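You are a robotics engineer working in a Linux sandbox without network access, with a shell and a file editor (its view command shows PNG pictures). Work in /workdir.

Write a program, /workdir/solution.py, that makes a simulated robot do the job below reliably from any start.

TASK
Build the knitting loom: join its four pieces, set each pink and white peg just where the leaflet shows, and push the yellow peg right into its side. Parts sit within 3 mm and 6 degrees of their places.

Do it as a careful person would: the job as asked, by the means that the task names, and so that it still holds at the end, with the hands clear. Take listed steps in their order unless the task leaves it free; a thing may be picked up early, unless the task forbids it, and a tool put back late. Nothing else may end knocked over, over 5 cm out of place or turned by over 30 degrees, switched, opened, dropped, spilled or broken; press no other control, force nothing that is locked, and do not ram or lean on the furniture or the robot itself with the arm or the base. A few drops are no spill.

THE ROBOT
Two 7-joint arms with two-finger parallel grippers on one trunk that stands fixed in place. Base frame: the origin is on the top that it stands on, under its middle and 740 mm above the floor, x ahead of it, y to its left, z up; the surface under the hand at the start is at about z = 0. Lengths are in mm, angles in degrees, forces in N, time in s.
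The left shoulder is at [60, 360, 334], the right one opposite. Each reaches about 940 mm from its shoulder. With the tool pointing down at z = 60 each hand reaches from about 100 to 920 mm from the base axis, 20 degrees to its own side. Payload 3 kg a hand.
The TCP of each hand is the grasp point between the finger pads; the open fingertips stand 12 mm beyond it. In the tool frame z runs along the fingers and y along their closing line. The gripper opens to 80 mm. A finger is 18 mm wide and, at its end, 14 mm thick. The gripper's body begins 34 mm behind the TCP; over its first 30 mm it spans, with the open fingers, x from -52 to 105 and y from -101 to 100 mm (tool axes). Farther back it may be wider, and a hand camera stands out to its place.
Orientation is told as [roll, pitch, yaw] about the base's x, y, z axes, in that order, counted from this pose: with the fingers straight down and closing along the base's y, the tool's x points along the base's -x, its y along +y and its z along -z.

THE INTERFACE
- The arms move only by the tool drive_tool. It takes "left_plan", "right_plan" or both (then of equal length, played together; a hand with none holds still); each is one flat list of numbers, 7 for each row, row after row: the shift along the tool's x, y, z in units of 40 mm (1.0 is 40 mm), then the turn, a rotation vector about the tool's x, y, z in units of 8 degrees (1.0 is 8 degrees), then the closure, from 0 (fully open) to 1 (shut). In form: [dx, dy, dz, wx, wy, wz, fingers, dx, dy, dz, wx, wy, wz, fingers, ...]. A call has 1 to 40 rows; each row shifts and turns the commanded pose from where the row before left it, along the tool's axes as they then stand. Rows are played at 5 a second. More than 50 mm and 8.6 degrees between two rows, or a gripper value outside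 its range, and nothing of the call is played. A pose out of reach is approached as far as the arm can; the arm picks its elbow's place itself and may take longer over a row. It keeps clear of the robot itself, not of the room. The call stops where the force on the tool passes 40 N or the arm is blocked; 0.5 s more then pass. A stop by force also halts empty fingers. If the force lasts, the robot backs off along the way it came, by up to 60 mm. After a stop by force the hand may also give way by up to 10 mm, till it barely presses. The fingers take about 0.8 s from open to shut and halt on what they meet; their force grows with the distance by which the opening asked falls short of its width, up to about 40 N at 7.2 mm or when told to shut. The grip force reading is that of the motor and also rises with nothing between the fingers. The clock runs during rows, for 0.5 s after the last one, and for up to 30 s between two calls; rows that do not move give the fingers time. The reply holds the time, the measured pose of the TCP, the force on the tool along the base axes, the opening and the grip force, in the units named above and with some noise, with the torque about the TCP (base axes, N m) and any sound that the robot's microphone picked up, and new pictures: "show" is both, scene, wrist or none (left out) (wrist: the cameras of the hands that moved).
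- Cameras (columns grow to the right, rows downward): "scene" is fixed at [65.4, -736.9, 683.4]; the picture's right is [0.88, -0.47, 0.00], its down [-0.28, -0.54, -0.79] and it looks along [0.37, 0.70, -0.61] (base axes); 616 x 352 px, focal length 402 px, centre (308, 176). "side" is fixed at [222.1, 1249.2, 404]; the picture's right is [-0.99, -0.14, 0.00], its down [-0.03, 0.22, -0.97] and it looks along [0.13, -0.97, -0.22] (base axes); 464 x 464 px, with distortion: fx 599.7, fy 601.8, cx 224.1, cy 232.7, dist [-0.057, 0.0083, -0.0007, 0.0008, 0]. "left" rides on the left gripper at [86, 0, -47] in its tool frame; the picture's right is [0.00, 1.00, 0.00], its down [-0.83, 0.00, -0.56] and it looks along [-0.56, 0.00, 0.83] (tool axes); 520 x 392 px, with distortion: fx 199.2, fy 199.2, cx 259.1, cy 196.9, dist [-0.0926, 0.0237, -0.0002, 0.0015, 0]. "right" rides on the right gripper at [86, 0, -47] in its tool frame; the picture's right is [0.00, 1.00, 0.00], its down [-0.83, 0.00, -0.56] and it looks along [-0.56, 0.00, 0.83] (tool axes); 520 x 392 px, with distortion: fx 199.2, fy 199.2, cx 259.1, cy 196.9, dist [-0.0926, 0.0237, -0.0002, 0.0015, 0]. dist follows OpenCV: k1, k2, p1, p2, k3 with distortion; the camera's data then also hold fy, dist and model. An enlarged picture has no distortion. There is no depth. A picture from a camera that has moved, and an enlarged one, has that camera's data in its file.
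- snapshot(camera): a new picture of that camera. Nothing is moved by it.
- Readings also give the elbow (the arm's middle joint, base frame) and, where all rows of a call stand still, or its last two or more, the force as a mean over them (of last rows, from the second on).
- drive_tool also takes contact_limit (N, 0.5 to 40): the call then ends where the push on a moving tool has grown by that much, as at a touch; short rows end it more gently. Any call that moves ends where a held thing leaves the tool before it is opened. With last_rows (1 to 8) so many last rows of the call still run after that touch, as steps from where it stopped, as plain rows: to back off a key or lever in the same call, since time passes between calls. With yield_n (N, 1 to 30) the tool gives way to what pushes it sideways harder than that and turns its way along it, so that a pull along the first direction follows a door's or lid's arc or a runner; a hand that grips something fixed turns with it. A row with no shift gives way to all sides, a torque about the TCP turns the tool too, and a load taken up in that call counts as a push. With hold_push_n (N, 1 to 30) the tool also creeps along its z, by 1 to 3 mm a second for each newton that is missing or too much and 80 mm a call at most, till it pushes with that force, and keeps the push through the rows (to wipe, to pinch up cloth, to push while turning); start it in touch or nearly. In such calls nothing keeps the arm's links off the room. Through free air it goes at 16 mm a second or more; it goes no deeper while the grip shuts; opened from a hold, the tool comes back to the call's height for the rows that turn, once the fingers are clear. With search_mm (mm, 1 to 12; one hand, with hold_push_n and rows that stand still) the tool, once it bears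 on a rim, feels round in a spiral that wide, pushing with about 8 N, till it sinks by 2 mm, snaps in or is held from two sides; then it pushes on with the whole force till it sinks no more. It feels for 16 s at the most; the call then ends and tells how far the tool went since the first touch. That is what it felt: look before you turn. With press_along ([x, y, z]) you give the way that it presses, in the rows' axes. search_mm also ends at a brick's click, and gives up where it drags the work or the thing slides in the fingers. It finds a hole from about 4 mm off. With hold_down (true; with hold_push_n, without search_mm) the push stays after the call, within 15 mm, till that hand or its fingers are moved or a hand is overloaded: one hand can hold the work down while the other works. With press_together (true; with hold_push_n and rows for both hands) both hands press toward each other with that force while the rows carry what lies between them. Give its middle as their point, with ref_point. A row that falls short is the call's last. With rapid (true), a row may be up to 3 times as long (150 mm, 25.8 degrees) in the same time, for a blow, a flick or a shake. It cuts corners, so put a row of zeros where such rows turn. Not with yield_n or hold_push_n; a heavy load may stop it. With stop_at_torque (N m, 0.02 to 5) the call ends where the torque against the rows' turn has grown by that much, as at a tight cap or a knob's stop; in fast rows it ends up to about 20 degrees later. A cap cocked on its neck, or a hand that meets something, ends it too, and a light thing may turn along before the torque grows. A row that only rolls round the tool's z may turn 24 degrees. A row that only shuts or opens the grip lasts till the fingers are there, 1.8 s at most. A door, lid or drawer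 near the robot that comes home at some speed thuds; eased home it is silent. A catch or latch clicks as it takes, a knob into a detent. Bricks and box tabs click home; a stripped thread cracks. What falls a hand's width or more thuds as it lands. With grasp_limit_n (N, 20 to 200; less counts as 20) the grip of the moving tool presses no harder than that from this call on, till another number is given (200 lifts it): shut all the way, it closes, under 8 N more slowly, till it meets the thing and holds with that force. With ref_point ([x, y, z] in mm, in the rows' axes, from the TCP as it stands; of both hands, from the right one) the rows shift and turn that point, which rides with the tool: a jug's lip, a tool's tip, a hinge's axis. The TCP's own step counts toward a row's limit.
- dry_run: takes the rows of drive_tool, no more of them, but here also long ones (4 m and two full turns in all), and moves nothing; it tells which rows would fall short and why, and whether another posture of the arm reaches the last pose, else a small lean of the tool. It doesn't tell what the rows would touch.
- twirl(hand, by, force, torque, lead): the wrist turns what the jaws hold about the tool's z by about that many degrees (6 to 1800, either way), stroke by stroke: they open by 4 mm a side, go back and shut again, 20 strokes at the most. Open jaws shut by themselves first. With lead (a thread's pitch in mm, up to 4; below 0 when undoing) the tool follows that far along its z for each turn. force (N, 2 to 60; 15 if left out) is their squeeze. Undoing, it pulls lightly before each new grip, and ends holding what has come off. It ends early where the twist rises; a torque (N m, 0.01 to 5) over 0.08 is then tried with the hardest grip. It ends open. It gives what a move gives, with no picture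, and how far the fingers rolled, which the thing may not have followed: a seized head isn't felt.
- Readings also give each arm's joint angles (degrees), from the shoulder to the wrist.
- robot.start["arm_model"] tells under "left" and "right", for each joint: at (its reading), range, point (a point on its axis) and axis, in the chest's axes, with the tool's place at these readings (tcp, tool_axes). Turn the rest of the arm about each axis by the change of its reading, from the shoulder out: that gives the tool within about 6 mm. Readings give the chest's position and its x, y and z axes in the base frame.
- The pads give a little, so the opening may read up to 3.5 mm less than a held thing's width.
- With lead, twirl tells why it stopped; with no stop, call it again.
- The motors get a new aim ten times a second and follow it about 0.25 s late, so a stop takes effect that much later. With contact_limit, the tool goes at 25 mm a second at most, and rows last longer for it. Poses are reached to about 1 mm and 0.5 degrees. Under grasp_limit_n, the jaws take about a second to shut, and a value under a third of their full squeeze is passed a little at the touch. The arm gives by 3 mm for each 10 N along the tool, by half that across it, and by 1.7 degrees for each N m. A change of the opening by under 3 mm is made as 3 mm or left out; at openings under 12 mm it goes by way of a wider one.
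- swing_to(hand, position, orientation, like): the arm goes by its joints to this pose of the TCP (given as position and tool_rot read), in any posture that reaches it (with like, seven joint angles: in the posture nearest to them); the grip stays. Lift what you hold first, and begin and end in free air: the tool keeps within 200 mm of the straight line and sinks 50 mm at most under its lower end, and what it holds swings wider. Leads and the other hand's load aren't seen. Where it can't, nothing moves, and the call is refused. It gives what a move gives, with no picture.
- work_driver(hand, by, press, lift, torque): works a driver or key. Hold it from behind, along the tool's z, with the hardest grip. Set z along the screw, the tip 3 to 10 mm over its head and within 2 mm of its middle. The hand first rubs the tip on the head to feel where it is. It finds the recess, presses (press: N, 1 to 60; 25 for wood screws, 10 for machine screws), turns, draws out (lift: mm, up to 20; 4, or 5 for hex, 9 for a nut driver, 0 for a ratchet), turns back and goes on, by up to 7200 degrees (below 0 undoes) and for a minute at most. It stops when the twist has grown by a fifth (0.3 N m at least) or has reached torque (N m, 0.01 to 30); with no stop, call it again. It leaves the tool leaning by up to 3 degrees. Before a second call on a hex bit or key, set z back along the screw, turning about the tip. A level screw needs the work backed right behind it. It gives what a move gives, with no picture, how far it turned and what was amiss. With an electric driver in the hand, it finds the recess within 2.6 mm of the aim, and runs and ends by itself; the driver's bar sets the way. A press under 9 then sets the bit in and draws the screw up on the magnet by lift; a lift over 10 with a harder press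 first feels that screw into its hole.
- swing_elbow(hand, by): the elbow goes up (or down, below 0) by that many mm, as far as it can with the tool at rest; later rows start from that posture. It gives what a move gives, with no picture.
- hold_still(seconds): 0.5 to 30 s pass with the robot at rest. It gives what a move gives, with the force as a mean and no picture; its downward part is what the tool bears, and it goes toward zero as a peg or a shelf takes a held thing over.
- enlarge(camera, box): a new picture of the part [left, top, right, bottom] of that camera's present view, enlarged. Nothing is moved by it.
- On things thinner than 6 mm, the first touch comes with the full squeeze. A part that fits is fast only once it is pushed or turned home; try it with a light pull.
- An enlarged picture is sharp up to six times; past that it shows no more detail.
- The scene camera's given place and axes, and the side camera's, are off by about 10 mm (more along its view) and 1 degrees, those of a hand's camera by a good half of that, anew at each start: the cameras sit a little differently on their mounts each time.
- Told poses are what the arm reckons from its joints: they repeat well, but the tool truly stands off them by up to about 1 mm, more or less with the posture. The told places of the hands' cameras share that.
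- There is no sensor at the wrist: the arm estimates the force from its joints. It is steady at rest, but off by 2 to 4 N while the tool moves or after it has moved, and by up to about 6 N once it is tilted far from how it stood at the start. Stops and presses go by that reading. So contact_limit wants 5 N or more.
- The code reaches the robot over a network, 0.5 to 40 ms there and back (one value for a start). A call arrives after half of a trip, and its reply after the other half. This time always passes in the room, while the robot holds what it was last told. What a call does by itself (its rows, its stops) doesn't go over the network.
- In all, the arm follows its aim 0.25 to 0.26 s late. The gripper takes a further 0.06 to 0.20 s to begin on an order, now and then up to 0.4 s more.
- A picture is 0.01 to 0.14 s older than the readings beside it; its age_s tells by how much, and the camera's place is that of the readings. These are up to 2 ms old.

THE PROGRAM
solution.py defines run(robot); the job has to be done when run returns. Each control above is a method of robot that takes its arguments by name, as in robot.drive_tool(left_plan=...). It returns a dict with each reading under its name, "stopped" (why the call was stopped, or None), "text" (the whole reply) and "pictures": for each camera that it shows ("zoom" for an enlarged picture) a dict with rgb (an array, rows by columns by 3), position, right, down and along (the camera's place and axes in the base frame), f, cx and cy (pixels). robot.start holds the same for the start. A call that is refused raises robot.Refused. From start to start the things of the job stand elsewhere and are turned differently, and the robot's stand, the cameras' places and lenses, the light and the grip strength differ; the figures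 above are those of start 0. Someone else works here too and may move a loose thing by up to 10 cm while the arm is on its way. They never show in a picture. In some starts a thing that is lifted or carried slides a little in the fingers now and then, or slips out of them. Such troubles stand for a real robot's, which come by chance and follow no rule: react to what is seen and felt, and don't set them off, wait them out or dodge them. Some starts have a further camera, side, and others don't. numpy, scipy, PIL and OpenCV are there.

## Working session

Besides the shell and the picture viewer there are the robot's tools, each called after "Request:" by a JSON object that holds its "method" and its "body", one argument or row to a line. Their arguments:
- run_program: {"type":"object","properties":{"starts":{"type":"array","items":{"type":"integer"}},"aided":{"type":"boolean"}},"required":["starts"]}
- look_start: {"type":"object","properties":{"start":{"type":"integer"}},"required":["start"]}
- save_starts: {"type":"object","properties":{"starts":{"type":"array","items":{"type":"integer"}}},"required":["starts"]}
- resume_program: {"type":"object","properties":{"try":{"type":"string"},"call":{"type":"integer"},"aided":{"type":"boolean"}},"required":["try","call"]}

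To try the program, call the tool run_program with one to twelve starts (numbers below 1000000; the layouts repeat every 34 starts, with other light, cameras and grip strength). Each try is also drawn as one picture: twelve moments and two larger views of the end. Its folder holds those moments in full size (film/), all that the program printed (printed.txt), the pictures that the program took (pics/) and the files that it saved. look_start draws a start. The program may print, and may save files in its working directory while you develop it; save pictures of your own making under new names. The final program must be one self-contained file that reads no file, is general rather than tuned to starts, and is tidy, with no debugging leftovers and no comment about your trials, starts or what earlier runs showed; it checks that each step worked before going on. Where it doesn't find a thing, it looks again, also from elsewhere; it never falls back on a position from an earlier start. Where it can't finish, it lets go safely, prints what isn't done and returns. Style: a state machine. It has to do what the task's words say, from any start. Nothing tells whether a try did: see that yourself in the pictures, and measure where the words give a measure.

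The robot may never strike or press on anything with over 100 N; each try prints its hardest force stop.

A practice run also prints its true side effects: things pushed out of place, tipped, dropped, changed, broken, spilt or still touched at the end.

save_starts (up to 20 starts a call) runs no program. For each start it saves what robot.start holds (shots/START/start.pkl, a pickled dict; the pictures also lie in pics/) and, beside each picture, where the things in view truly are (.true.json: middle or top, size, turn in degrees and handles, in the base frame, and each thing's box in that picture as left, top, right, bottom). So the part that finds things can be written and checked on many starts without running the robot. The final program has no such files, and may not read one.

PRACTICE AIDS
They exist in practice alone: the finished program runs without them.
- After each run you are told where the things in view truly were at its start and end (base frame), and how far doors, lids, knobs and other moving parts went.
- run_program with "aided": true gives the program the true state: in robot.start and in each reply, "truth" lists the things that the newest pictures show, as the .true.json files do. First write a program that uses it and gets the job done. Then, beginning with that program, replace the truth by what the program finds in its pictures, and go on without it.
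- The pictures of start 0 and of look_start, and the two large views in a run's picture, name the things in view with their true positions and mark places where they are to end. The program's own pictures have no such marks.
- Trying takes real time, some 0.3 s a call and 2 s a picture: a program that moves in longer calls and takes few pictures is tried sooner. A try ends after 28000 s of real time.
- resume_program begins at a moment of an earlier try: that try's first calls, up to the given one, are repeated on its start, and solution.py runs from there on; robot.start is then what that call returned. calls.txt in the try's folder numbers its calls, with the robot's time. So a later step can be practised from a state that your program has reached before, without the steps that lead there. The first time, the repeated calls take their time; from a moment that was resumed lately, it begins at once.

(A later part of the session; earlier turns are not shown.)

```bash
cd /workdir && cat src/40_arms.py src/50_world.py src/55_loom.py
```

```text
# ---------------------------------------------------------------- moving the arms

class Trouble(Exception):
    """A step did not go as it should."""


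class Rig:
    """The robot's controls, its latest readings and its two arms."""

    def __init__(self, robot):
        self.robot = robot
        self.readings = dict(robot.start)
        self.arms = [Arm(self, "right", -1), Arm(self, "left", 1)]

    def call(self, control, **arguments):
        try:
            reply = getattr(self.robot, control)(**arguments)
        except self.robot.Refused as refusal:
            raise Trouble(f"{control} was refused: {refusal}") from None
        if control != "dry_run":
            self.readings.update(reply)
        return reply


class Arm:
    """One arm with its hand and camera.

    A stance is a tool pose told from the arm's base: bearing, radius, height, yaw from the bearing, pitch, roll.
    The drift takes a pose as the latest picture has it to the same pose as the arm's readings have it.
    """
    SHOULDER_HEIGHT = 334.0
    PARKING, FAR_PARKING = -45, -100
    TILES = ([30, 0, 270, 181], [250, 0, 490, 181], [30, 160, 270, 341], [250, 160, 490, 341])

    def __init__(self, rig, name, side):
        self.rig = rig
        self.name = name
        self.side = side
        self.base = np.add(rig.readings["arm_model"][name]["point"][0], rig.readings["chest position"]) * [1, 1, 0]
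        self.lens = {key: rig.readings["pictures"][name].get(key) for key in ("f", "cx", "cy", "dist")}
        self.camera = Camera()
        self.closure = 0.0
        self.drift = np.eye(4)
        self.parked = None

    def reading(self, name):
        return np.array(self.rig.readings[f"{self.name}_{name}"], float)

    @property
    def pose(self):
        roll, pitch, yaw = self.reading("tool_rot")
        return frame(*self.reading("position"), yaw, pitch, roll) @ FINGERS_DOWN

    @property
    def width(self):
        return float(self.reading("gripper_width"))

    @property
    def force(self):
        return self.reading("wrist_force")

    @property
    def other(self):
        return next(arm for arm in self.rig.arms if arm is not self)

    def stance(self, pose):
        offset = pose[:3, 3] - self.base
        turn = (pose @ FINGERS_DOWN)[:3, :3]
        yaw = wrap(yaw_of(turn) - heading(offset) + 45 * self.side) - 45 * self.side
        return np.array([heading(offset), norm(offset[:2]), offset[2], yaw,
                         -math.degrees(math.asin(turn[2, 0])), heading(turn[2, :0:-1])])

    def pose_at(self, stance):
        bearing, radius, z, yaw, pitch, roll = stance
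        place = carry(frame(*self.base, bearing), [radius, 0, z])
        return frame(*place, bearing + yaw, pitch, roll) @ FINGERS_DOWN

    def spare_reach(self, pose):
        """How far the pose is from the limits of the elbow, in mm, and of the wrist's roll, in degrees."""
        bearing, _, _, yaw, _, _ = self.stance(pose)
        seen = frame(yaw=-bearing) @ shifted(pose, -self.base - [0, 0, self.SHOULDER_HEIGHT])
        outward = np.array([-seen[2, 2], 0, seen[0, 2]])
        span = norm(seen[:3, 3] - 207 * seen[:3, 2] - 88 * outward / norm(outward))
        return min(span - 216, 700 - span, 105 - self.side * yaw, 195 + self.side * yaw)

    def balls(self, with_hand):
        """Balls that cover the base and the upper arm, and perhaps the rest of the arm."""
        joints = [self.base, self.base + [0, 0, self.SHOULDER_HEIGHT], self.reading("elbow")]
        if with_hand:
            joints += list(carry(self.pose, [[0, 0, -260], [0, 0, -60]]))
        return np.array([[*(self.base - [85, 0, 0]), 108]]
                        + [[*point, 85] for a, b in zip(joints, joints[1:]) for point in np.linspace(a, b, 7)])

    def rows(self, poses, step=40.0, turn=8.0):
        """Rows along straight lines from the present pose through the poses; None stands for a row of rest."""
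        here, rows = self.pose, []
        for pose in poses:
            six = np.zeros(6) if pose is None else untwist(inv(here) @ pose)
            count = max(1, math.ceil(norm(six[:3]) / step), math.ceil(norm(six[3:]) / turn))
            shift, spin = six[:3] / count, six[3:] / count
            for _ in range(count):
                rows.append([*(shift / 40), *(spin / 8), self.closure])
                shift = shift @ twist([0, 0, 0, *spin])[:3, :3]
            here = here if pose is None else pose
        return rows

    def play(self, rows, **options):
        """Plays rows; tells why they were stopped, or None."""
        self.parked = None
        for first in range(0, len(rows), 40):
            plan = {f"{self.name}_plan": [float(value) for row in rows[first:first + 40] for value in row]}
            stopped = self.rig.call("drive_tool", **plan, **options)["stopped"]
            if stopped:
                return stopped
        return None

    def try_move(self, *poses, step=40.0, turn=8.0, **options):
        return self.play(self.rows(poses, step, turn), **options)

    def move(self, *poses, **options):
        """Moves through the poses and makes sure that the hand arrives."""
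        stopped = self.try_move(*poses, **options)
        miss = untwist(inv(self.pose) @ next(pose for pose in poses[::-1] if pose is not None))
        if stopped or norm(miss[:3]) > 8 or norm(miss[3:]) > 4:
            raise Trouble(f"the {self.name} hand did not arrive: {stopped or 'out of reach'}")

    def can_follow(self, poses):
        """Whether the robot says that the hand can go through these poses from where it is."""
        poses = [pose for pose in poses if pose is not None]
        rows = self.rows([poses[k] for k in np.unique(np.linspace(0, len(poses) - 1, 40).round().astype(int))],
                         math.inf, math.inf)
        if np.linalg.norm(np.array(rows)[:, 3:6], axis=1).sum() * 8 > 715:
            return False
        reply = self.rig.call("dry_run", **{f"{self.name}_plan": [float(value) for row in rows for value in row]})
        return not any("fall short" in key for key in reply)

    def grip(self, width, **options):
        self.closure = 1 - width / OPEN
        self.try_move(None, **options)

    def feel_round(self, direction):
        """Presses in a direction and feels round in a small spiral until the held thing sinks in."""
        self.try_move(None, hold_push_n=9, search_mm=3, press_along=(direction @ self.pose[:3, :3]).tolist())

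    def perch(self, bearing):
        """Swings the camera high over the table, into a relaxed posture; the bearing counts toward the middle."""
        yaw = -self.side * bearing
        tool = self.pose_at([yaw, 320, 470, 0, 25, 0]) @ frame(*-MOUNT[:3, 3])
        stopped = self.rig.call("swing_to", hand=self.name, position=tool[:3, 3].tolist(), orientation=[0, 25, yaw],
                                like=[bearing, 0, 0, 110, 0, 100, 0])["stopped"]
        if stopped:
            raise Trouble(f"the {self.name} arm was stopped: {stopped}")
        self.parked = bearing if bearing in (self.PARKING, self.FAR_PARKING) else None

    def picture(self, box):
        reply = self.rig.call("enlarge", camera=self.name, box=[float(edge) for edge in box])
        view = View(reply["pictures"]["zoom"], self.camera, self.pose, self.width,
                    np.vstack([self.balls(False), self.other.balls(True)]))
        self.drift = self.pose @ inv(view.tool)
        return view

    def tiles(self):
        return [self.picture(box) for box in self.TILES]

    def look(self, points):
        """An enlarged picture that shows these points as far as the camera does."""
        seen = carry(inv(self.pose @ self.camera.mount @ self.camera.error), points)
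        rays = np.clip(seen[:, :2] / np.maximum(seen[:, 2:], 10), -1.5, 1.5)
        squares = (rays ** 2).sum(1, keepdims=True)
        k1, k2 = (0, 0) if self.lens["dist"] is None else self.lens["dist"][:2]
        pixels = [self.lens["cx"], self.lens["cy"]] + self.lens["f"] * rays * (1 + k1 * squares + k2 * squares ** 2)
        size = np.array([520.0, 392.0])
        low, high = np.clip(pixels.min(0) - 6, 0, size), np.clip(pixels.max(0) + 6, 0, size)
        half = size / 2 * np.clip(((high - low) / size).max(), 1 / 6, 0.95)
        middle = np.clip((low + high) / 2, half, size - half)
        return self.picture(np.r_[middle - half, middle + half])
# ---------------------------------------------------------------- keeping clear

WRIST_BOX = ((-55, 55), (-55, 55), (-300, -150))
TRUNK_BALLS = np.array([[0, 0, z, 52] for z in (0, 25, 50)] + [[45, y, 95, 30] for y in (-12, 12)]
                       + [[30 - z / 5, 0, z, 45] for z in range(100, 701, 30)], float)
COLUMN_BALLS = np.array([[-85, 0, 0, 108], [60, 0, 334, 98]] + [[0, 0, z, 98] for z in range(0, 361, 30)], float)
FLOOR = np.mgrid[60:640:15, -930:660:15].reshape(2, -1).T.astype(float)


def lowest_points(pose, boxes):
    boxes = np.asarray(boxes, float)
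    return carry(pose, boxes.mean(2))[:, 2] - np.ptp(boxes, axis=2) @ np.abs(pose[2, :3]) / 2


class Room:
    """The obstacles at one moment, and the questions that a plan asks about them."""
    CELL = 4.0
    CORNER = np.array([-200.0, -1200.0])

    def __init__(self, clutter, things, arms):
        self.wall, self.table = clutter.wall, clutter.outline
        self.large = np.vstack([TRUNK_BALLS] + [COLUMN_BALLS + [*arm.base, 0] for arm in arms])
        self.small = np.vstack([clutter.balls] + [thing.balls() for thing in things])
        self.tree = cKDTree(self.small[:, :3])
        self.spaces = {}

    def gap(self, pose, boxes, limit):
        """The least distance, up to the limit, from boxes at this pose to an obstacle."""
        boxes = np.asarray(boxes, float)
        middles, sizes = carry(pose, boxes.mean(2)), np.ptp(boxes, axis=2)
        spans = np.linalg.norm(sizes, axis=1) / 2 + limit + 8
        near = set().union(*self.tree.query_ball_point(middles, spans, return_sorted=False))
        balls = np.vstack([self.large, self.small[list(near)]])
        to_balls = box_distance(carry(inv(pose), balls[:, :3]), boxes) - balls[:, 3:]
        to_wall = self.wall[2] - middles[:, :2] @ self.wall[:2] - sizes @ np.abs(self.wall[:2] @ pose[:2, :3]) / 2
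        return min(limit, to_balls.min(), to_wall.min() - 10)

    def hand_gap(self, pose, width, limit):
        boxes = hand_boxes(width) + [WRIST_BOX]
        lowest = lowest_points(pose, boxes)
        return -1.0 if lowest[:6].min() < 0.5 or lowest[6:].min() < 6 else self.gap(pose, boxes, limit)

    def sight_gap(self, point, eye):
        """How closely the line of sight to a point passes an obstacle."""
        line = point + np.outer(np.arange(20, 90, 6), (eye - point) / norm(eye - point))
        distances, nearest = self.tree.query(line)
        return (distances - self.small[nearest, 3]).min()

    def free_space(self, places, above=-1.0):
        """For places on the table, the distance to its edge or to an obstacle that rises above a height."""
        if above not in self.spaces:
            self.spaces[above] = self._map_space(above)
        space = self.spaces[above]
        cells = np.clip(np.int32(np.round((places - self.CORNER) / self.CELL)), 0, np.array(space.shape[::-1]) - 1)
        return space[cells[..., 1], cells[..., 0]]

    def _map_space(self, above):
        free = np.zeros((550, 275), np.uint8)
        cv2.fillPoly(free, [np.int32((self.table - self.CORNER) / self.CELL)], 1)
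        if above > 0:
            free[:, :int((self.wall[2] - self.CORNER[0]) / self.CELL)] = 1
        balls = np.vstack([self.large, self.small])
        balls = balls[balls[:, 2] + balls[:, 3] > above]
        for column, row, radius in np.unique(np.int32(np.round(np.c_[balls[:, :2] - self.CORNER, balls[:, 3]]
                                                               / self.CELL)), axis=0).tolist():
            cv2.circle(free, (column, row), radius, 0, -1)
        return cv2.distanceTransform(free, cv2.DIST_L2, 5) * self.CELL

    def route(self, arm, start, goal, width, load=None):
        """Poses that lead up, round the arm's base and down to the goal; None if there is no clear way.

        A load is a shape and its pose in the hand.  Everything passes above the height of a peg.
        """
        def hang(pose):
            lowest = lowest_points(pose, hand_boxes(width)).min()
            return pose[2, 3] - (min(lowest, carry(pose @ load[1], load[0].bounds)[:, 2].min()) if load else lowest)

        def clear(pose):
            return (self.hand_gap(pose, width, 16) >= 16
                    and (load is None or self.gap(pose @ load[1], [load[0].box], 12) >= 12))

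        first, last = arm.stance(start), arm.stance(goal)
        least = max(hang(start), hang(goal))
        for height, radius in itertools.product((least + 85, least + 160, 300), (None, 420, 340)):
            high = [np.r_[stance[:2], max(stance[2], height), stance[3:]] for stance in (first, last)]
            corners = high if radius is None else [high[0], *(np.r_[s[0], radius, s[2:]] for s in high), high[1]]
            way = [arm.pose_at(corners[0])]
            for a, b in zip(corners, corners[1:]):
                span = np.abs(b - a) * [math.radians(max(a[1], b[1])) / 110, 1 / 110, 1 / 110, 1 / 24, 1 / 24, 1 / 24]
                count = math.ceil(max(span.max(), abs(b[0] - a[0] + b[3] - a[3]) / 24, 1e-3))
                way += [arm.pose_at(stance) for stance in np.linspace(a, b, count + 1)[1:]]
            if all(arm.spare_reach(pose) > -3 for pose in way[1:]) and all(clear(pose) for pose in way[1:-1]):
                return [way[0], None, *way[1:], None, goal]
        return None
# ---------------------------------------------------------------- the loom

# The loom's frame is in its middle, on the table, with the purple bar at -y and its side hole facing -y.
# As on the leaflet, the pegs alternate all the way round, with a white one in the middle of the purple bar.
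PIECES = {"purple bar": frame(y=-50), "right bend": frame(57.5), "left bend": frame(-57.5, yaw=180),
          "teal bar": frame(y=50)}
BENDS = {"right bend": -1, "left bend": 1}
HOLES = ([("purple bar", k) for k in range(3)] + [("right bend", k) for k in range(4)]
         + [("teal bar", k) for k in (2, 1, 0)] + [("left bend", k) for k in range(4)])
PEG_SEATS = {f"{('pink', 'white')[number % 2]} peg {number // 2 + 1}": hole for number, hole in enumerate(HOLES)}
YELLOW = "yellow peg"
KINDS = {"purple bar": (BAR, "purple"), "right bend": (BEND, "teal"), "left bend": (BEND, "teal"),
         "teal bar": (BAR, "teal"), **{seat: (PEG, seat.split()[0]) for seat in [*PEG_SEATS, YELLOW]}}
STEPS = [["purple bar"], list(BENDS), ["teal bar"], *([seat for seat in PEG_SEATS if seat.startswith(colour)]
                                                      for colour in ("pink", "white")), [YELLOW]]
SEATED = 2.5
NEARLY_SEATED = 9.0


def open_socket(bend, seat):
    """The middle of the socket of a seated bend that takes the teal bar."""
    return carry(bend.pose, [5, -50 * BENDS[seat], 0])


@dataclass
class Berth:
    """A place for a thing.  The thing goes in along its own -z, by `depth`, at the mouths given in its frame."""
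    seat: str
    hosts: list
    offset: np.ndarray
    depth: float = 0.0
    mouths: tuple = ((0, 0, 0),)

    @property
    def pose(self):
        if len(self.hosts) == 2:
            right, left = map(open_socket, self.hosts, BENDS)
            span = right - left
            slope = math.degrees(math.asin(span[2] / norm(span)))
            return frame(*(right + left) / 2, heading(span), -slope) @ self.offset
        return self.hosts[0].pose @ self.offset if self.hosts else self.offset

    def turned(self, turn):
        return replace(self, offset=self.offset @ turn)


class Loom:
    """The site and the things that sit in their seats so far."""

    def __init__(self, site=None):
        self.site = site
        self.parts = {}

    @property
    def pieces(self):
        return [self.parts[seat] for seat in PIECES if seat in self.parts]

    def berth(self, seat):
        """The berth of a seat, or None while the pieces that form it are missing."""
        if seat == "purple bar":
            return Berth(seat, [], self.site @ PIECES[seat])
        needs = list(BENDS) if seat == "teal bar" else [PEG_SEATS[seat][0] if seat in PEG_SEATS else "purple bar"]
        if any(piece not in self.parts for piece in needs):
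            return None
        hosts = [self.parts[piece] for piece in needs]
        if seat == "teal bar":
            return Berth(seat, hosts, np.eye(4), HEIGHT, ((62, 0, 0), (-62, 0, 0)))
        if seat in BENDS:
            return Berth(seat, hosts, inv(PIECES["purple bar"]) @ PIECES[seat], HEIGHT, ((5, 50 * BENDS[seat], 0),))
        if seat == YELLOW:
            return Berth(seat, hosts, SIDE_HOLE @ frame(z=-PEG_TIP), PEG_TIP)
        return Berth(seat, hosts, hosts[0].shape.peg_seats[PEG_SEATS[seat][1]], PEG_TIP)

    def misfit(self, seat, thing):
        """How far, in mm, a thing is from its seat."""
        berth = self.berth(seat)
        if thing.shape is PEG:
            axis = np.outer([PEG_TIP, 35], [0, 0, 1])
            misses = carry(inv(berth.pose) @ thing.pose, axis) - axis
            return max(misses[:, 2].max(), np.linalg.norm(misses, axis=1).max() / 1.5)
        return min(np.linalg.norm(thing.bounds - carry(berth.pose @ turn, thing.shape.bounds), axis=1).max()
                   for turn in symmetries(thing))

    def engaged(self, berth, thing):
        """Whether a thing has entered a berth, however far."""
        return bool(berth.hosts) and self.misfit(berth.seat, thing) < NEARLY_SEATED

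    def open_seats(self, thing):
        return [seat for seat, kind in KINDS.items() if kind == (thing.shape, thing.colour) and seat not in self.parts]

    def take(self, seat, thing):
        """Records a thing as seated; the teal bar's frame is turned to agree with the loom's."""
        if seat == "teal bar" and thing.pose[:3, 0] @ self.berth(seat).pose[:3, 0] < 0:
            thing.pose = thing.pose @ frame(yaw=180)
        self.parts[seat] = thing

    def settle(self):
        """Lets the site and the seated pegs follow the pieces."""
        if self.parts:
            self.site = levelled(self.parts["purple bar"].pose) @ inv(PIECES["purple bar"])
        for seat in set(self.parts) - set(PIECES):
            self.parts[seat].pose = self.berth(seat).pose

    def square_up(self):
        """Once the ring is closed its pieces can only lie as drawn: puts them so, about their common middle."""
        if len(self.pieces) == len(PIECES):
            places = np.array([piece.pose[:3, 3] for piece in self.pieces])
            drawn = np.array([offset[:3, 3] for offset in PIECES.values()])
            yaw = heading([(drawn * places).sum(), np.cross(drawn, places)[:, 2].sum()])
            for seat, offset in PIECES.items():
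                self.parts[seat].pose = frame(*places.mean(0)[:2], 0, yaw) @ offset
            self.settle()

    @classmethod
    def recognised(cls, things, purple):
        """The loom formed by a purple bar and whatever else sits at or near its seat."""
        loom = cls()
        loom.parts["purple bar"] = purple
        for seat in list(KINDS)[1:]:
            for thing in of_kind(things, *KINDS[seat]) if loom.berth(seat) else []:
                if seat not in loom.parts and loom.misfit(seat, thing) < NEARLY_SEATED:
                    loom.take(seat, thing)
        loom.settle()
        return loom

    @classmethod
    def finished(cls, site):
        """How the loom would stand at a site."""
        loom = cls(site)
        for seat, kind in KINDS.items():
            loom.parts[seat] = Thing(*kind, loom.berth(seat).pose)
        return loom


def symmetries(thing):
    """The turns that leave a thing looking the same."""
    if thing.shape is PEG and thing.upright:
        return [frame(yaw=yaw) for yaw in range(0, 360, 15)]
    return [frame(), frame(yaw=180)] if (thing.shape, thing.colour) == (BAR, "teal") else [frame()]
```

```bash
cd /workdir && cat src/60_planning.py
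```

```text
# ---------------------------------------------------------------- planning

@dataclass(eq=False)
class Grasp:
    """The tool's pose in a thing's frame; `joints` are the dovetail seats that its camera sees well.

    With a skew the fingers come down turned about the vertical, and swing the thing square as they shut.
    """
    pose: np.ndarray
    opening: float
    cost: float
    joints: tuple = ()
    skew: float = 0.0

    def on(self, pose):
        """The tool's pose for taking a thing that has this pose."""
        tool = pose @ self.pose
        return shifted(frame(yaw=self.skew) @ shifted(tool, -tool[:3, 3]), tool[:3, 3])


def tip_depth(lean):
    """How far the lowest edge of a leaning fingertip is below the TCP."""
    return 12 * math.cos(math.radians(lean)) + 9 * abs(math.sin(math.radians(lean)))


def roomy(shape, grasps):
    """Those grasps with which the hand's body stays clear of the thing that it holds."""
    return [grasp for grasp in grasps
            if box_distance(carry(inv(grasp.pose), shape.balls[:, :3]), BODY_BOXES).min() > 3]


def with_skews(shape, grasps):
    """The grasps, followed by skewed forms of those that are near the thing's middle."""
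    return grasps + [Grasp(grasp.pose, grasp.opening + 0.65 * abs(skew), grasp.cost + 2 + abs(skew) / 15, (), skew)
                     for grasp in grasps if norm(grasp.pose[:3, 3] - shape.middle) < 21 for skew in (-45, -28, 28, 45)]


LEANS = {0: 0.0, 15: 1.2, -15: 2.0, 30: 2.5, -28: 4.0, 40: 4.0, 47: 5.0}
BAR_GRASPS = with_skews(BAR, roomy(BAR, [
    Grasp(tool_frame(x, 0, 2.5 + tip_depth(lean), yaw, lean), 46, cost + abs(x) / 25,
          ("teal bar",) * (lean in (0, 15) and -20 < x * math.cos(math.radians(yaw)) <= 0))
    for lean, cost in LEANS.items() for x in (0, -19, 19, -45, 45) for yaw in (0, 180)]))
BEND_GRASPS = roomy(BEND, [
    Grasp(frame(yaw=side * along) @ tool_frame(49.5, 0, 2.5 + tip_depth(lean), -side * 90, lean), 46,
          cost + abs(along - 30) / 60, (seat,) * (lean in (0, 15) and 15 <= along <= 60))
    for lean, cost in LEANS.items() for seat, side in BENDS.items() for along in range(-75, 76, 15)])
UPRIGHT_GRASPS = [Grasp(tool_frame(0, 0, 34, 0, lean), 24, cost) for lean, cost in {**LEANS, 55: 6.0}.items()]
LYING_GRASPS = with_skews(PEG, [
    Grasp(inv(lying_pose(frame())) @ tool_frame(x, 0, 1.5 + tip_depth(lean), yaw, lean), 22, cost)
    for lean, cost in {0: 0.0, 15: 0.3, -15: 0.6, 30: 0.6, 48: 1.0}.items()
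    for x in (0, 10 if lean == 48 else 5) for yaw in (0, 180)])
CRADLE_GRASPS = [Grasp(frame(z=28, pitch=-90) @ tool_frame(0, 0, 6.9, yaw), 26, 0.0) for yaw in (0, 180)]


def grasps_for(thing):
    if thing.shape is not PEG:
        return BAR_GRASPS if thing.shape is BAR else BEND_GRASPS
    if thing.upright:
        return UPRIGHT_GRASPS
    return CRADLE_GRASPS if thing.colour == "yellow" else LYING_GRASPS


def suits(grasp, berth):
    """Whether a thing can be put into a berth with this grasp, the camera being high enough to see a hole."""
    if berth.depth == HEIGHT:
        return berth.seat in grasp.joints
    tool = berth.pose @ grasp.pose
    return not grasp.skew and tool[2, 2] < -0.55 and (not berth.hosts or tool[2, 0] > -0.35)


@dataclass(eq=False)
class Task:
    """A thing goes from its origin, which is its pose turned by one of its symmetries, into a berth."""
    thing: Thing
    origin: np.ndarray
    berth: Berth
    arm: Arm
    grasp: Grasp
    cost: float

    @property
    def pick(self):
        return self.grasp.on(self.origin)

    @property
    def over_pick(self):
        return raised(self.pick, 72)

    def over_berth(self, held):
        """The tool's pose from which the berth is looked at first."""
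        tool = self.berth.pose @ frame(z=self.berth.depth + 9) @ inv(held)
        return raised(tool, 40 if self.berth.seat == YELLOW else 0)


def rate(room, arm, tool, opening, sight):
    """The cost of having the hand at a pose, where it has to see a point; infinite if it can't be there."""
    spare = min(arm.spare_reach(tool), arm.spare_reach(raised(tool, max(0.0, 125 - tool[2, 3]))))
    gap = room.hand_gap(tool, opening, 14) if spare > 0 else 0
    if gap < 1.2:
        return math.inf
    return (5 * ramp(gap, 8, 1) ** 2 + 0.5 * ramp(gap, 14, 4) + 2 * ramp(spare, 25, 0)
            + abs(arm.stance(tool)[3] + 30 * arm.side) / 400
            + ramp(room.sight_gap(sight, carry(raised(tool, 25), MOUNT[:3, 3])), 8, 1))


def cheapest(costs, room, pose):
    """Of some arms and grasps, each with a cost, the best for a thing at this pose: the whole cost and the pair."""
    best = math.inf, None
    for (arm, grasp), own in sorted(costs.items(), key=lambda item: item[1]):
        if own < best[0] - 0.7:
            total = own + rate(room, arm, pose @ grasp.pose, grasp.opening, raised(pose, 22)[:3, 3])
            best = (total, (arm, grasp)) if total < best[0] else best
    return best


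def racked(thing):
    return thing.shape is PEG and thing.upright and thing.pose[2, 3] > 5


def postures(thing):
    """The poses in which a thing may be put down on the table, with its middle over the origin."""
    if thing.shape is not PEG:
        return [frame(*-thing.shape.middle[:2])]
    return [frame()] * (thing.colour != "yellow") + [lying_pose(frame())] * (not thing.upright)


class Planner:
    """Chooses arms, grasps and places for the things as they stand now."""

    def __init__(self, arms, clutter, things):
        self.arms = arms
        self.clutter = clutter
        self.things = things

    def room(self, without=(), extra=()):
        """The room without some things; the yellow peg's cradle leaves space for the fingers."""
        cradled = any(thing.colour == "yellow" for thing in without)
        things = [thing for thing in self.things if thing not in without and not (cradled and thing.shape is CRADLE)]
        return Room(self.clutter, things + list(extra), self.arms)

    def holds(self, thing, room=None):
        """For each arm and grasp that can take the thing: the cost, and the thing's pose turned to suit it."""
        room = room or self.room([thing])
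        poses = [thing.pose @ turn for turn in symmetries(thing)] if thing.shape is PEG else [thing.pose]
        holds = {}
        for grasp, arm in itertools.product(grasps_for(thing), self.arms):
            if grasp.skew and any(cost < 5 and not other.skew for (_, other), (cost, _) in holds.items()):
                break
            costs = [rate(room, arm, grasp.on(pose), grasp.opening, raised(pose, 22)[:3, 3]) for pose in poses]
            swung = grasp.on(thing.pose) @ inv(grasp.pose)
            if min(costs) < math.inf and not (grasp.skew and room.gap(swung, [thing.shape.box], 5) < 5):
                holds[arm, grasp] = grasp.cost + min(costs), poses[np.argmin(costs)]
        return holds

    @staticmethod
    def settings(room, arm, grasp, berth):
        """The ways to put a thing into a berth with an arm and a grasp, as (cost, turned berth), the best first."""
        if not suits(grasp, berth):
            return []
        model = Thing(*KINDS.get(berth.seat, (PEG if berth.depth else BEND, "")), berth.pose)
        mouth = raised(berth.pose, 16)[:3, 3]
        ways = [(rate(room, arm, way.pose @ grasp.pose, grasp.opening, mouth), way)
                for way in map(berth.turned, symmetries(model))]
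        return sorted((way for way in ways if way[0] < math.inf), key=lambda way: way[0])

    def tasks(self, things, berths):
        """Ways to bring one of the things straight into one of the berths: two for each arm and grasp."""
        room, ways = self.room(things if len(things) == 1 else ()), {}
        for thing in things:
            for hold, (cost, origin) in self.holds(thing).items():
                if hold not in ways:
                    ways[hold] = sorted((way for berth in berths for way in self.settings(room, *hold, berth)[:2]),
                                        key=lambda way: way[0])
                yield from (Task(thing, origin, way, *hold, cost + more) for more, way in ways[hold][:2])

    def onward(self, thing, berths):
        """For the arms and grasps that can bring a thing to one of the berths, or stand it up, what that costs."""
        room = self.room([thing] + [other for other in self.things if {thing.shape, other.shape} <= {BAR, BEND}])
        costs = {}
        for arm, grasp in itertools.product(self.arms, grasps_for(thing)):
            ways = [cost for berth in berths for cost, _ in self.settings(room, arm, grasp, berth)[:1]]
            if len(postures(thing)) > 1 and suits(grasp, Berth("", [], frame())):
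                ways.append(4.0)
            if ways:
                costs[arm, grasp] = grasp.cost + min(ways)
        return costs

    def detours(self, thing, berths, model):
        """Ways to put a thing on a free spot, clear of the finished loom, from where it can go on to a berth."""
        room, holds = self.room([thing], model.pieces), self.holds(thing)
        for posture in postures(thing):
            first = {hold: cost for hold, (cost, _) in holds.items() if (posture @ hold[1].pose)[2, 2] < -0.55}
            second = self.onward(replace(thing, pose=posture), berths) if first else {}
            for spot, cost in self.free_spots(room, thing, first, second) if second else []:
                for yaw in range(0, 360, 30):
                    pose = frame(*spot, 0, yaw) @ posture
                    if room.gap(pose, [thing.shape.box], 15) >= 15 and not in_the_way(replace(thing, pose=pose), model):
                        (there, hold), (further, _) = cheapest(first, room, pose), cheapest(second, room, pose)
                        if there + further < math.inf:
                            yield Task(thing, holds[hold][1], Berth("", [], pose), *hold, cost + there + further)

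    def resting_place(self, task):
        """Where to put down a thing that can't be set: where it came from, but a peg from a rack on the table."""
        room, hold = self.room([task.thing]), {(task.arm, task.grasp): 0.0}
        places = [(0.0 if not racked(replace(task.thing, pose=task.origin)) else 20.0, task.pick @ inv(task.grasp.pose))]
        for spot, cost in self.free_spots(room, task.thing, hold) if places[0][0] else []:
            places += [(cost + cheapest(hold, room, pose)[0], pose)
                       for pose in (frame(*spot, 0, yaw) for yaw in range(0, 360, 30))]
        return min(places, key=lambda place: place[0])[1]

    @staticmethod
    def free_spots(room, thing, *legs):
        """A few roomy spots for a thing, each with a cost, that an arm of each leg of its way reaches with ease."""
        space = np.minimum(room.free_space(FLOOR), room.free_space(FLOOR, 40) - 30)
        strain = np.max([np.min([np.abs(np.linalg.norm(FLOOR - arm.base[:2], axis=1) - 500)
                                 for arm in {arm for arm, _ in leg}], axis=0) for leg in legs], axis=0)
        needed = 40 if thing.shape is PEG else 55
        costs = (3 * ramp(space, needed + 60, needed) + 3 * ramp(strain, 120, 300)
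                 + np.linalg.norm(FLOOR - thing.place[:2], axis=1) / 600)
        costs[(space < needed) | (strain > 290)] = math.inf
        for _ in range(6):
            if costs.min() < math.inf:
                spot = FLOOR[costs.argmin()]
                yield spot, costs.min()
                costs[np.linalg.norm(FLOOR - spot, axis=1) < 80] = math.inf

    def sites(self):
        """Places for the loom that are roomy and in reach, each with a rough cost: the best three for each turn."""
        model = Loom.finished(frame())
        ring = np.vstack([piece.bounds[::3] for piece in model.pieces] + [[(0, 65, 0), (0, -65, 0), (0, 0, 0)]])
        lane = [(x, y, 0) for x in (-5, 43) for y in (-90, -125)]
        holes = [model.parts[seat].pose[:3, 3] for seat in PEG_SEATS]
        spots = FLOOR[(np.abs(FLOOR[:, 1]) < 560) & (FLOOR[:, 0] > 130)]
        pieces = [thing for thing in self.things if thing.shape in (BAR, BEND)]
        teal = [cKDTree(piece.balls()[:, :2]) for piece in pieces if piece.colour == "teal"]
        fetchers = {frozenset(arm for arm, _ in self.holds(peg, self.room(pieces + [peg])))
                    for peg in self.things if peg.shape is PEG}
        room = self.room(pieces)
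        for yaw in range(0, 360, 15):
            rings, rims, seats = (spots[:, None] + carry(frame(yaw=yaw), points)[:, :2]
                                  for points in (ring, [*ring, *lane], holes))
            low, middle, high = (room.free_space(rims, above).min(1) for above in (-1, 40, 75))
            costs = 3 * ramp(low, 70, 20) ** 2 + 2 * ramp(middle, 110, 30) ** 2 + 4 * ramp(high, 140, 50) ** 2
            costs[(low < 20) | (high < 50)] = math.inf
            for piece in teal:
                costs += 1.5 * (piece.query(rings, distance_upper_bound=50)[0].min(1) < SITE_MARGIN + 5)
            radii = {arm: np.linalg.norm(seats - arm.base[:2], axis=2) for arm in self.arms}
            strain = {arm: 8 * ramp(radii[arm].max(1), 745, 785) + 4 * ramp(radii[arm].min(1), 320, 200)
                      for arm in self.arms}
            for arms in filter(None, fetchers):
                costs += np.min([strain[arm] for arm in arms], axis=0)
            for _ in range(3):
                if costs.min() < math.inf:
                    spot = spots[costs.argmin()]
                    yield costs.min(), frame(*spot, 0, yaw)
                    costs[np.linalg.norm(spots - spot, axis=1) < 45] = math.inf

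    def choose_site(self):
        """The site at which all the seats can be served with the least trouble."""
        parts = [thing for thing in self.things if thing.shape in (BAR, BEND) or thing.colour == "yellow"]
        holds = {thing: self.holds(thing) for thing in parts}
        bare = self.room([thing for thing in parts if thing.shape is not PEG])
        best = math.inf, None
        for cost, site in sorted(self.sites(), key=lambda item: item[0]):
            if cost >= best[0] - 2:
                break
            loom = Loom.finished(site)
            full = self.room([thing for thing in self.things if thing.shape not in (RACK, CRADLE)],
                             [loom.parts[seat] for seat in PEG_SEATS])
            costs = {}
            for thing, seat in itertools.product(parts, [*PIECES, YELLOW]):
                if (thing.shape, thing.colour) == KINDS[seat]:
                    free = thing.colour == "teal" and in_the_way(thing, loom)
                    detour = 0 if free else 5 if seat == YELLOW else 1.5
                    costs[thing, seat] = min(
                        [grasp.cost + way[0] + min(detour, holds[thing].get((arm, grasp), [math.inf])[0])
                         for arm in self.arms for grasp in grasps_for(thing)
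                         for way in self.settings(full if seat == YELLOW else bare, arm, grasp, loom.berth(seat))[:1]],
                        default=math.inf)
            bends = of_kind(parts, BEND, "teal")
            cost += sum(value for (_, seat), value in costs.items() if seat not in BENDS)
            cost += min(sum(costs[pair] for pair in zip(bends, seats)) for seats in itertools.permutations(BENDS))
            best = (cost, site) if cost < best[0] else best
        return best[1]


SITE_MARGIN = 32.0


def in_the_way(thing, loom):
    """Whether a loose thing lies where the pieces of this finished loom and the fingers that lay them will be."""
    ring = np.vstack([piece.balls()[:, :2] for piece in loom.pieces])
    return cKDTree(ring).query(thing.balls()[:, :2])[0].min() < (SITE_MARGIN / 2 if thing.shape is PEG else SITE_MARGIN)


def vantages(room, arms, point, bearing):
    """Arms and tool poses, the best first, that show a point slantwise from about this bearing."""
    found = []
    for arm, aside, turn, lean, away in itertools.product(arms, (0, -20, 20, -38, 38), (0, -30, 30, -60, 60),
                                                          (0, 20), (165, 120)):
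        eye = point + carry(frame(yaw=bearing + aside), [away, 0, 185])
        tool = tool_frame(*eye, bearing + aside + 180 + turn, lean) @ frame(*-MOUNT[:3, 3])
        x, y, depth = carry(inv(tool @ MOUNT), point)
        if (abs(x) < 0.8 * depth and -0.65 * depth < y < 0.2 * depth and arm.spare_reach(tool) > 10
                and room.hand_gap(tool, OPEN, 25) >= 25 and room.sight_gap(point, eye) > 5):
            found.append((2 * abs(aside) + abs(turn) + lean - away / 2, arm, tool))
    return sorted(found, key=lambda item: item[0])
```

```bash
cd /workdir && sed -n 1,300p src/70_job.py
```

```text
# ---------------------------------------------------------------- the job

class State(Enum):
    SURVEY = auto()
    CHOOSE = auto()
    FIND_SIDE_HOLE = auto()
    PLAN_SITE = auto()
    FETCH = auto()
    CARRY = auto()
    AIM = auto()
    LAY = auto()
    ENTER = auto()
    SEAT = auto()
    RELEASE = auto()
    CHECK = auto()
    INSPECT = auto()
    RECOVER = auto()
    PARK = auto()
    END = auto()


SURVEY_BEARINGS = {"right": (-80, -45, -10, 25, 60), "left": (-45, -10, 25, 60)}
MOST_SETBACKS = 6
MOST_TASKS = 60
EASY = 6.0
TOUCH = 10.0
HOVER = 2.5
BITE = 8.5
SEARCH = ((0, 0), (0, 0), (0.9, 0), (-0.9, 0), (0, 0.9), (0, -0.9), (1.8, 0), (-1.8, 0))
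FAIR, POOR = 0.55, 0.3
IN_HAND = (1.5, 0.7, 0.7, 0.7, 1.5, 0.7)
SLIPPED = (5, 1, 5, 1.5, 10, 1.5)
# What may have become of a held thing: how far it has sunk, the slack and the reach of its fit, and how unlikely it is.
SLIPS = ((0, IN_HAND, 2, 0.0), (3, IN_HAND, 2, 0.1), (6, IN_HAND, 2, 0.1), (-3, IN_HAND, 2, 0.1), (0, SLIPPED, 9, 0.15))


class Job:
    """The state machine.  Each state has a method of its name, which returns the next state or raises Trouble."""

    def __init__(self, robot):
        self.rig = Rig(robot)
        self.things = []
        self.clutter = None
        self.loom = Loom()
        self.side_hole_sought = False
        self.task = None
        self.gripped = None
        self.held = None
        self.misses = 0
        self.surveys = 0
        self.tasks_begun = 0
        self.most_seated = 0
        self.setbacks = 0
        self.failures = Counter()

    def run(self):
        state = State.SURVEY
        while state is not State.END:
            try:
                state = getattr(self, state.name.lower())()
            except Trouble as trouble:
                print(f"{state.name}: {trouble}")
                self.setbacks += 1
                state = State.RECOVER if self.setbacks < MOST_SETBACKS + 3 else State.END
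        missing = [seat for seat in KINDS if seat not in self.loom.parts]
        print("Not done: " + ", ".join(missing) if missing else "The loom is built.")

    # -------- finding out

    def survey(self):
        """Maps the table with both cameras and works out how far the loom has got."""
        views = self.sweep((0, 12, -12)[self.surveys % 3])
        plan = Plan(views, WORK_AREA)
        if self.clutter is None:
            calibrate_on_fingers(views)
            calibrate_on_things(views, find_flats(plan))
        things = find_flats(plan, self.things)
        for colour in ("pink", "white", "yellow"):
            things += find_pegs(plan, colour, things, self.things)
        things += ([cradle_under(peg) for peg in of_kind(things, PEG, "yellow") if on_cradle(peg)]
                   or of_kind(self.things, CRADLE, "wood"))
        self.recognise(things)
        self.things, self.clutter = things, Clutter(views, things)
        self.surveys += 1
        unseen = [kind for kind, count in STOCK.items() if len(of_kind(things, *kind)) < count]
        return State.SURVEY if unseen and self.surveys % 3 else State.CHOOSE

    def sweep(self, shift):
        """Pictures of the whole table, taken at bearings that are shifted by so much."""
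        self.clear_away(*self.rig.arms)
        views = []
        for arm in self.rig.arms:
            arm.grip(OPEN)
            for bearing in SURVEY_BEARINGS[arm.name]:
                arm.perch(bearing + shift)
                views += arm.tiles()
            arm.perch(arm.PARKING)
        return views

    def recognise(self, things):
        """Carries what is known over to newly found things: the purple bar's front, and seated pegs now hidden."""
        before, now = (of_kind(found, BAR, "purple") for found in (self.things, things))
        if before and now and before[0].pose[:3, 0] @ now[0].pose[:3, 0] < 0:
            now[0].pose = now[0].pose @ frame(yaw=180)
        stayed = before and now and np.abs(before[0].bounds - now[0].bounds).max() < 20
        loom = Loom.recognised(things, now[0]) if now else Loom()
        for seat in set(self.loom.parts) - set(loom.parts) - set(PIECES):
            if loom.berth(seat) and len(of_kind(things, *KINDS[seat])) < STOCK[KINDS[seat]]:
                things.append(Thing(*KINDS[seat], loom.berth(seat).pose))
                loom.take(seat, things[-1])
        self.loom = loom if len(loom.parts) > 1 or (stayed and self.loom.parts) else Loom()
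        self.side_hole_sought &= bool(stayed or self.loom.parts)

    def find_side_hole(self):
        """Looks at a long side of the purple bar, and turns the bar's frame if the hole is on the other."""
        bar = self.some(self.things, BAR, "purple")[0]
        room = self.planner.room()
        choices = []
        for turn in (frame(), frame(yaw=180)):
            hole = bar.pose @ turn @ SIDE_HOLE
            choices += [(cost + 60 * bool(arm.parked), arm, tool, turn)
                        for cost, arm, tool in vantages(room, self.rig.arms, hole[:3, 3], heading(hole[:3, 2]))[:4]]
        for _, arm, tool, turn in sorted(choices, key=lambda choice: choice[0]):
            if self.can_travel(arm, tool):
                self.travel(arm, tool)
                view = arm.look(bar.bounds)
                self.refit(bar, view, 6)
                if side_hole_contrast(view, bar.pose @ turn) < 0.08:
                    turn = turn @ frame(yaw=180)
                bar.pose = bar.pose @ turn
                if turn[0, 0] < 0:
                    self.loom = Loom()
                break
        self.side_hole_sought = True
        return State.CHOOSE

    # -------- deciding

    @property
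    def planner(self):
        return Planner(self.rig.arms, self.clutter, self.things)

    @staticmethod
    def some(things, shape, colour):
        found = of_kind(things, shape, colour)
        if not found:
            raise Trouble(f"no {Thing(shape, colour, frame()).name} is to be seen")
        return found

    def plan_site(self):
        self.loom.site = self.planner.choose_site()
        if self.loom.site is None:
            raise Trouble("there is no room for the loom")
        return State.CHOOSE

    def choose(self):
        """Picks the next task in the leaflet's order."""
        self.task = None
        open_seats = [[seat for seat in step if seat not in self.loom.parts] for step in STEPS]
        seats = next((seats for seats in open_seats if seats), None)
        if seats is None:
            return State.INSPECT
        if self.tasks_begun >= MOST_TASKS:
            return State.PARK
        if not self.side_hole_sought:
            return State.FIND_SIDE_HOLE
        if self.loom.site is None:
            return State.PLAN_SITE
        self.task = next(filter(self.can_do, self.options(seats)), None)
        if self.task is None:
            raise Trouble(f"found no way to set the {seats[0]}")
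        self.tasks_begun += 1
        return State.FETCH

    def options(self, seats):
        """Tasks, the best first, that clear the site, or else bring a thing to one of these seats or nearer to it."""
        planner, model = self.planner, Loom.finished(self.loom.site)
        loose = [thing for thing in self.things
                 if thing.shape in (BAR, BEND, PEG) and thing not in self.loom.parts.values()]
        due = self.some(loose, *KINDS[seats[0]])
        berths = [self.loom.berth(seat) for seat in seats]
        for thing, berth in itertools.product(due, berths):
            if self.loom.engaged(berth, thing):
                yield from self.best(planner.tasks([thing], [berth]))
        for thing in loose:
            if seats[0] in PIECES and due != [thing] and in_the_way(thing, model):
                own = [model.berth(seat) for seat in self.loom.open_seats(thing)]
                yield from self.best(planner.detours(thing, own, model))
        direct = self.best(planner.tasks(due, berths))
        easy = [task for task in direct if self.reluctance(task) < EASY]
        yield from easy
        yield from self.best(direct[len(easy):] + [task for thing in due for task in planner.detours(thing, berths, model)])

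    def best(self, tasks):
        """The most promising tasks; few of them take a thing with the same arm and grasp."""
        kept, alike = [], Counter()
        for task in sorted(tasks, key=self.reluctance):
            alike[task.thing, task.arm, task.grasp] += 1
            kept += [task] * (alike[task.thing, task.arm, task.grasp] <= 3)
        return kept[:36]

    def reluctance(self, task):
        """A task's cost, with what speaks against it now; pegs in the racks can wait, as they are in no danger."""
        return (task.cost + racked(task.thing) + 3 * (not task.berth.seat) + 0.5 * bool(task.arm.parked)
                + 2.5 * self.failures[task.arm, task.grasp, task.berth.seat])

    def can_do(self, task):
        """Whether there is a clear way to the thing and on to its berth, and the arm can follow it."""
        arm, held = task.arm, inv(task.grasp.pose)
        there = self.planner.room().route(arm, arm.pose, task.over_pick, task.grasp.opening)
        onward = there and self.planner.room([task.thing]).route(arm, task.pick, task.over_berth(held),
                                                                 task.grasp.opening, (task.thing.shape, held))
        if not onward:
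            return False
        self.make_room(arm, task.pick, task.berth.pose)
        if arm.can_follow([*there, task.pick, *onward, task.berth.pose @ task.grasp.pose]):
            return True
        if arm.parked:
            return False
        self.clear_away(arm)
        return self.can_do(task)

    # -------- moving a thing

    def fetch(self):
        """Goes to the thing, finds it anew from above and from close by, and grips it."""
        task, arm = self.task, self.task.arm
        arm.grip(task.grasp.opening)
        self.travel(arm, task.over_pick)
        task.thing.pose = task.origin
        view = arm.look(task.thing.bounds)
        if self.lies_reversed(task.thing, view):
            return State.CHOOSE
        task.origin = self.refit(task.thing, view, 6)
        arm.move(arm.drift @ raised(task.pick, 45))
        arm.move(arm.drift @ task.pick, step=10, contact_limit=TOUCH)
        task.origin = self.refit(task.thing, arm.look(task.thing.bounds), 3, least=POOR)
        if apart(arm.pose, arm.drift @ task.pick) > 0.7:
            arm.move(arm.drift @ task.pick, step=3)
        arm.grip(0)
        self.held = inv(arm.pose) @ arm.drift @ task.pick @ inv(task.grasp.pose)
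        self.held = self.gripped = shifted(self.held, [0, -(self.held @ task.grasp.pose)[1, 3], 0])
        self.check_grip()
        return State.SEAT if self.loom.engaged(task.berth, task.thing) else State.CARRY

    def carry(self):
        task = self.task
        self.travel(task.arm, task.over_berth(self.held), task.thing)
        self.misses = 0
        return State.AIM

    def aim(self):
        """Finds the thing in the hand and its berth in one wide picture."""
        task, arm = self.task, self.task.arm
        self.check_grip()
        view = arm.look(np.vstack([carry(arm.pose @ self.held, task.thing.shape.bounds)]
                                  + [host.bounds for host in task.berth.hosts]))
        seen = self.locate_load(view)
        if not task.berth.hosts:
            return State.LAY
        if not seen:
            raise Trouble(f"the {task.thing.name} is not seen in the hand")
        self.locate_loom(view, task.berth.hosts)
        return State.ENTER

    def lay(self):
        """Lowers the thing onto the table until it is there or is felt to touch."""
        task, arm = self.task, self.task.arm
        arm.move(self.tool_for(raised(task.berth.pose, 6)), step=10, contact_limit=TOUCH)
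        arm.try_move(self.tool_for(raised(task.berth.pose, -0.3)), step=1.5, contact_limit=TOUCH)
        return State.RELEASE

    def enter(self):
        """Lines the thing up with its berth and feels it in; after a miss it aims a little beside the place."""
        task, arm, berth = self.task, self.task.arm, self.task.berth
        over = task.over_berth(self.held)
        arm.move(self.tool_for(berth.pose @ frame(z=berth.depth + 9)),
                 self.tool_for(berth.pose @ frame(z=berth.depth + HOVER + 1)), step=10, contact_limit=TOUCH)
        self.push(self.line_up(frame(*SEARCH[self.misses], berth.depth + HOVER)) - berth.depth + BITE)
        height = self.measure()[2, 3]
        if height > berth.depth - BITE / 2 and berth.seat in PEG_SEATS:
            arm.feel_round(-berth.pose[:3, 2])
            height = self.measure()[2, 3]
        if height < berth.depth - BITE / 2:
            return State.SEAT
        arm.move(shifted(arm.pose, (berth.depth + 9 - height) * berth.pose[:3, 2]), arm.drift @ over, step=5)
        self.misses += 1
        if self.misses == len(SEARCH):
            raise Trouble(f"the {task.thing.name} did not go in")
        return State.AIM

    def seat(self):
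        """Pushes the thing home; a bend is first turned about its joint, so that its open end will take the bar."""
        task = self.task
        for _ in range(4):
            error = self.measure()
            if task.berth.seat not in BENDS or abs(yaw_of(error)) < 0.2:
                break
            joint = task.thing.pose @ frame(*task.berth.mouths[0])
            self.nudge(joint @ frame(yaw=-yaw_of(error)) @ inv(joint) @ task.thing.pose)
```

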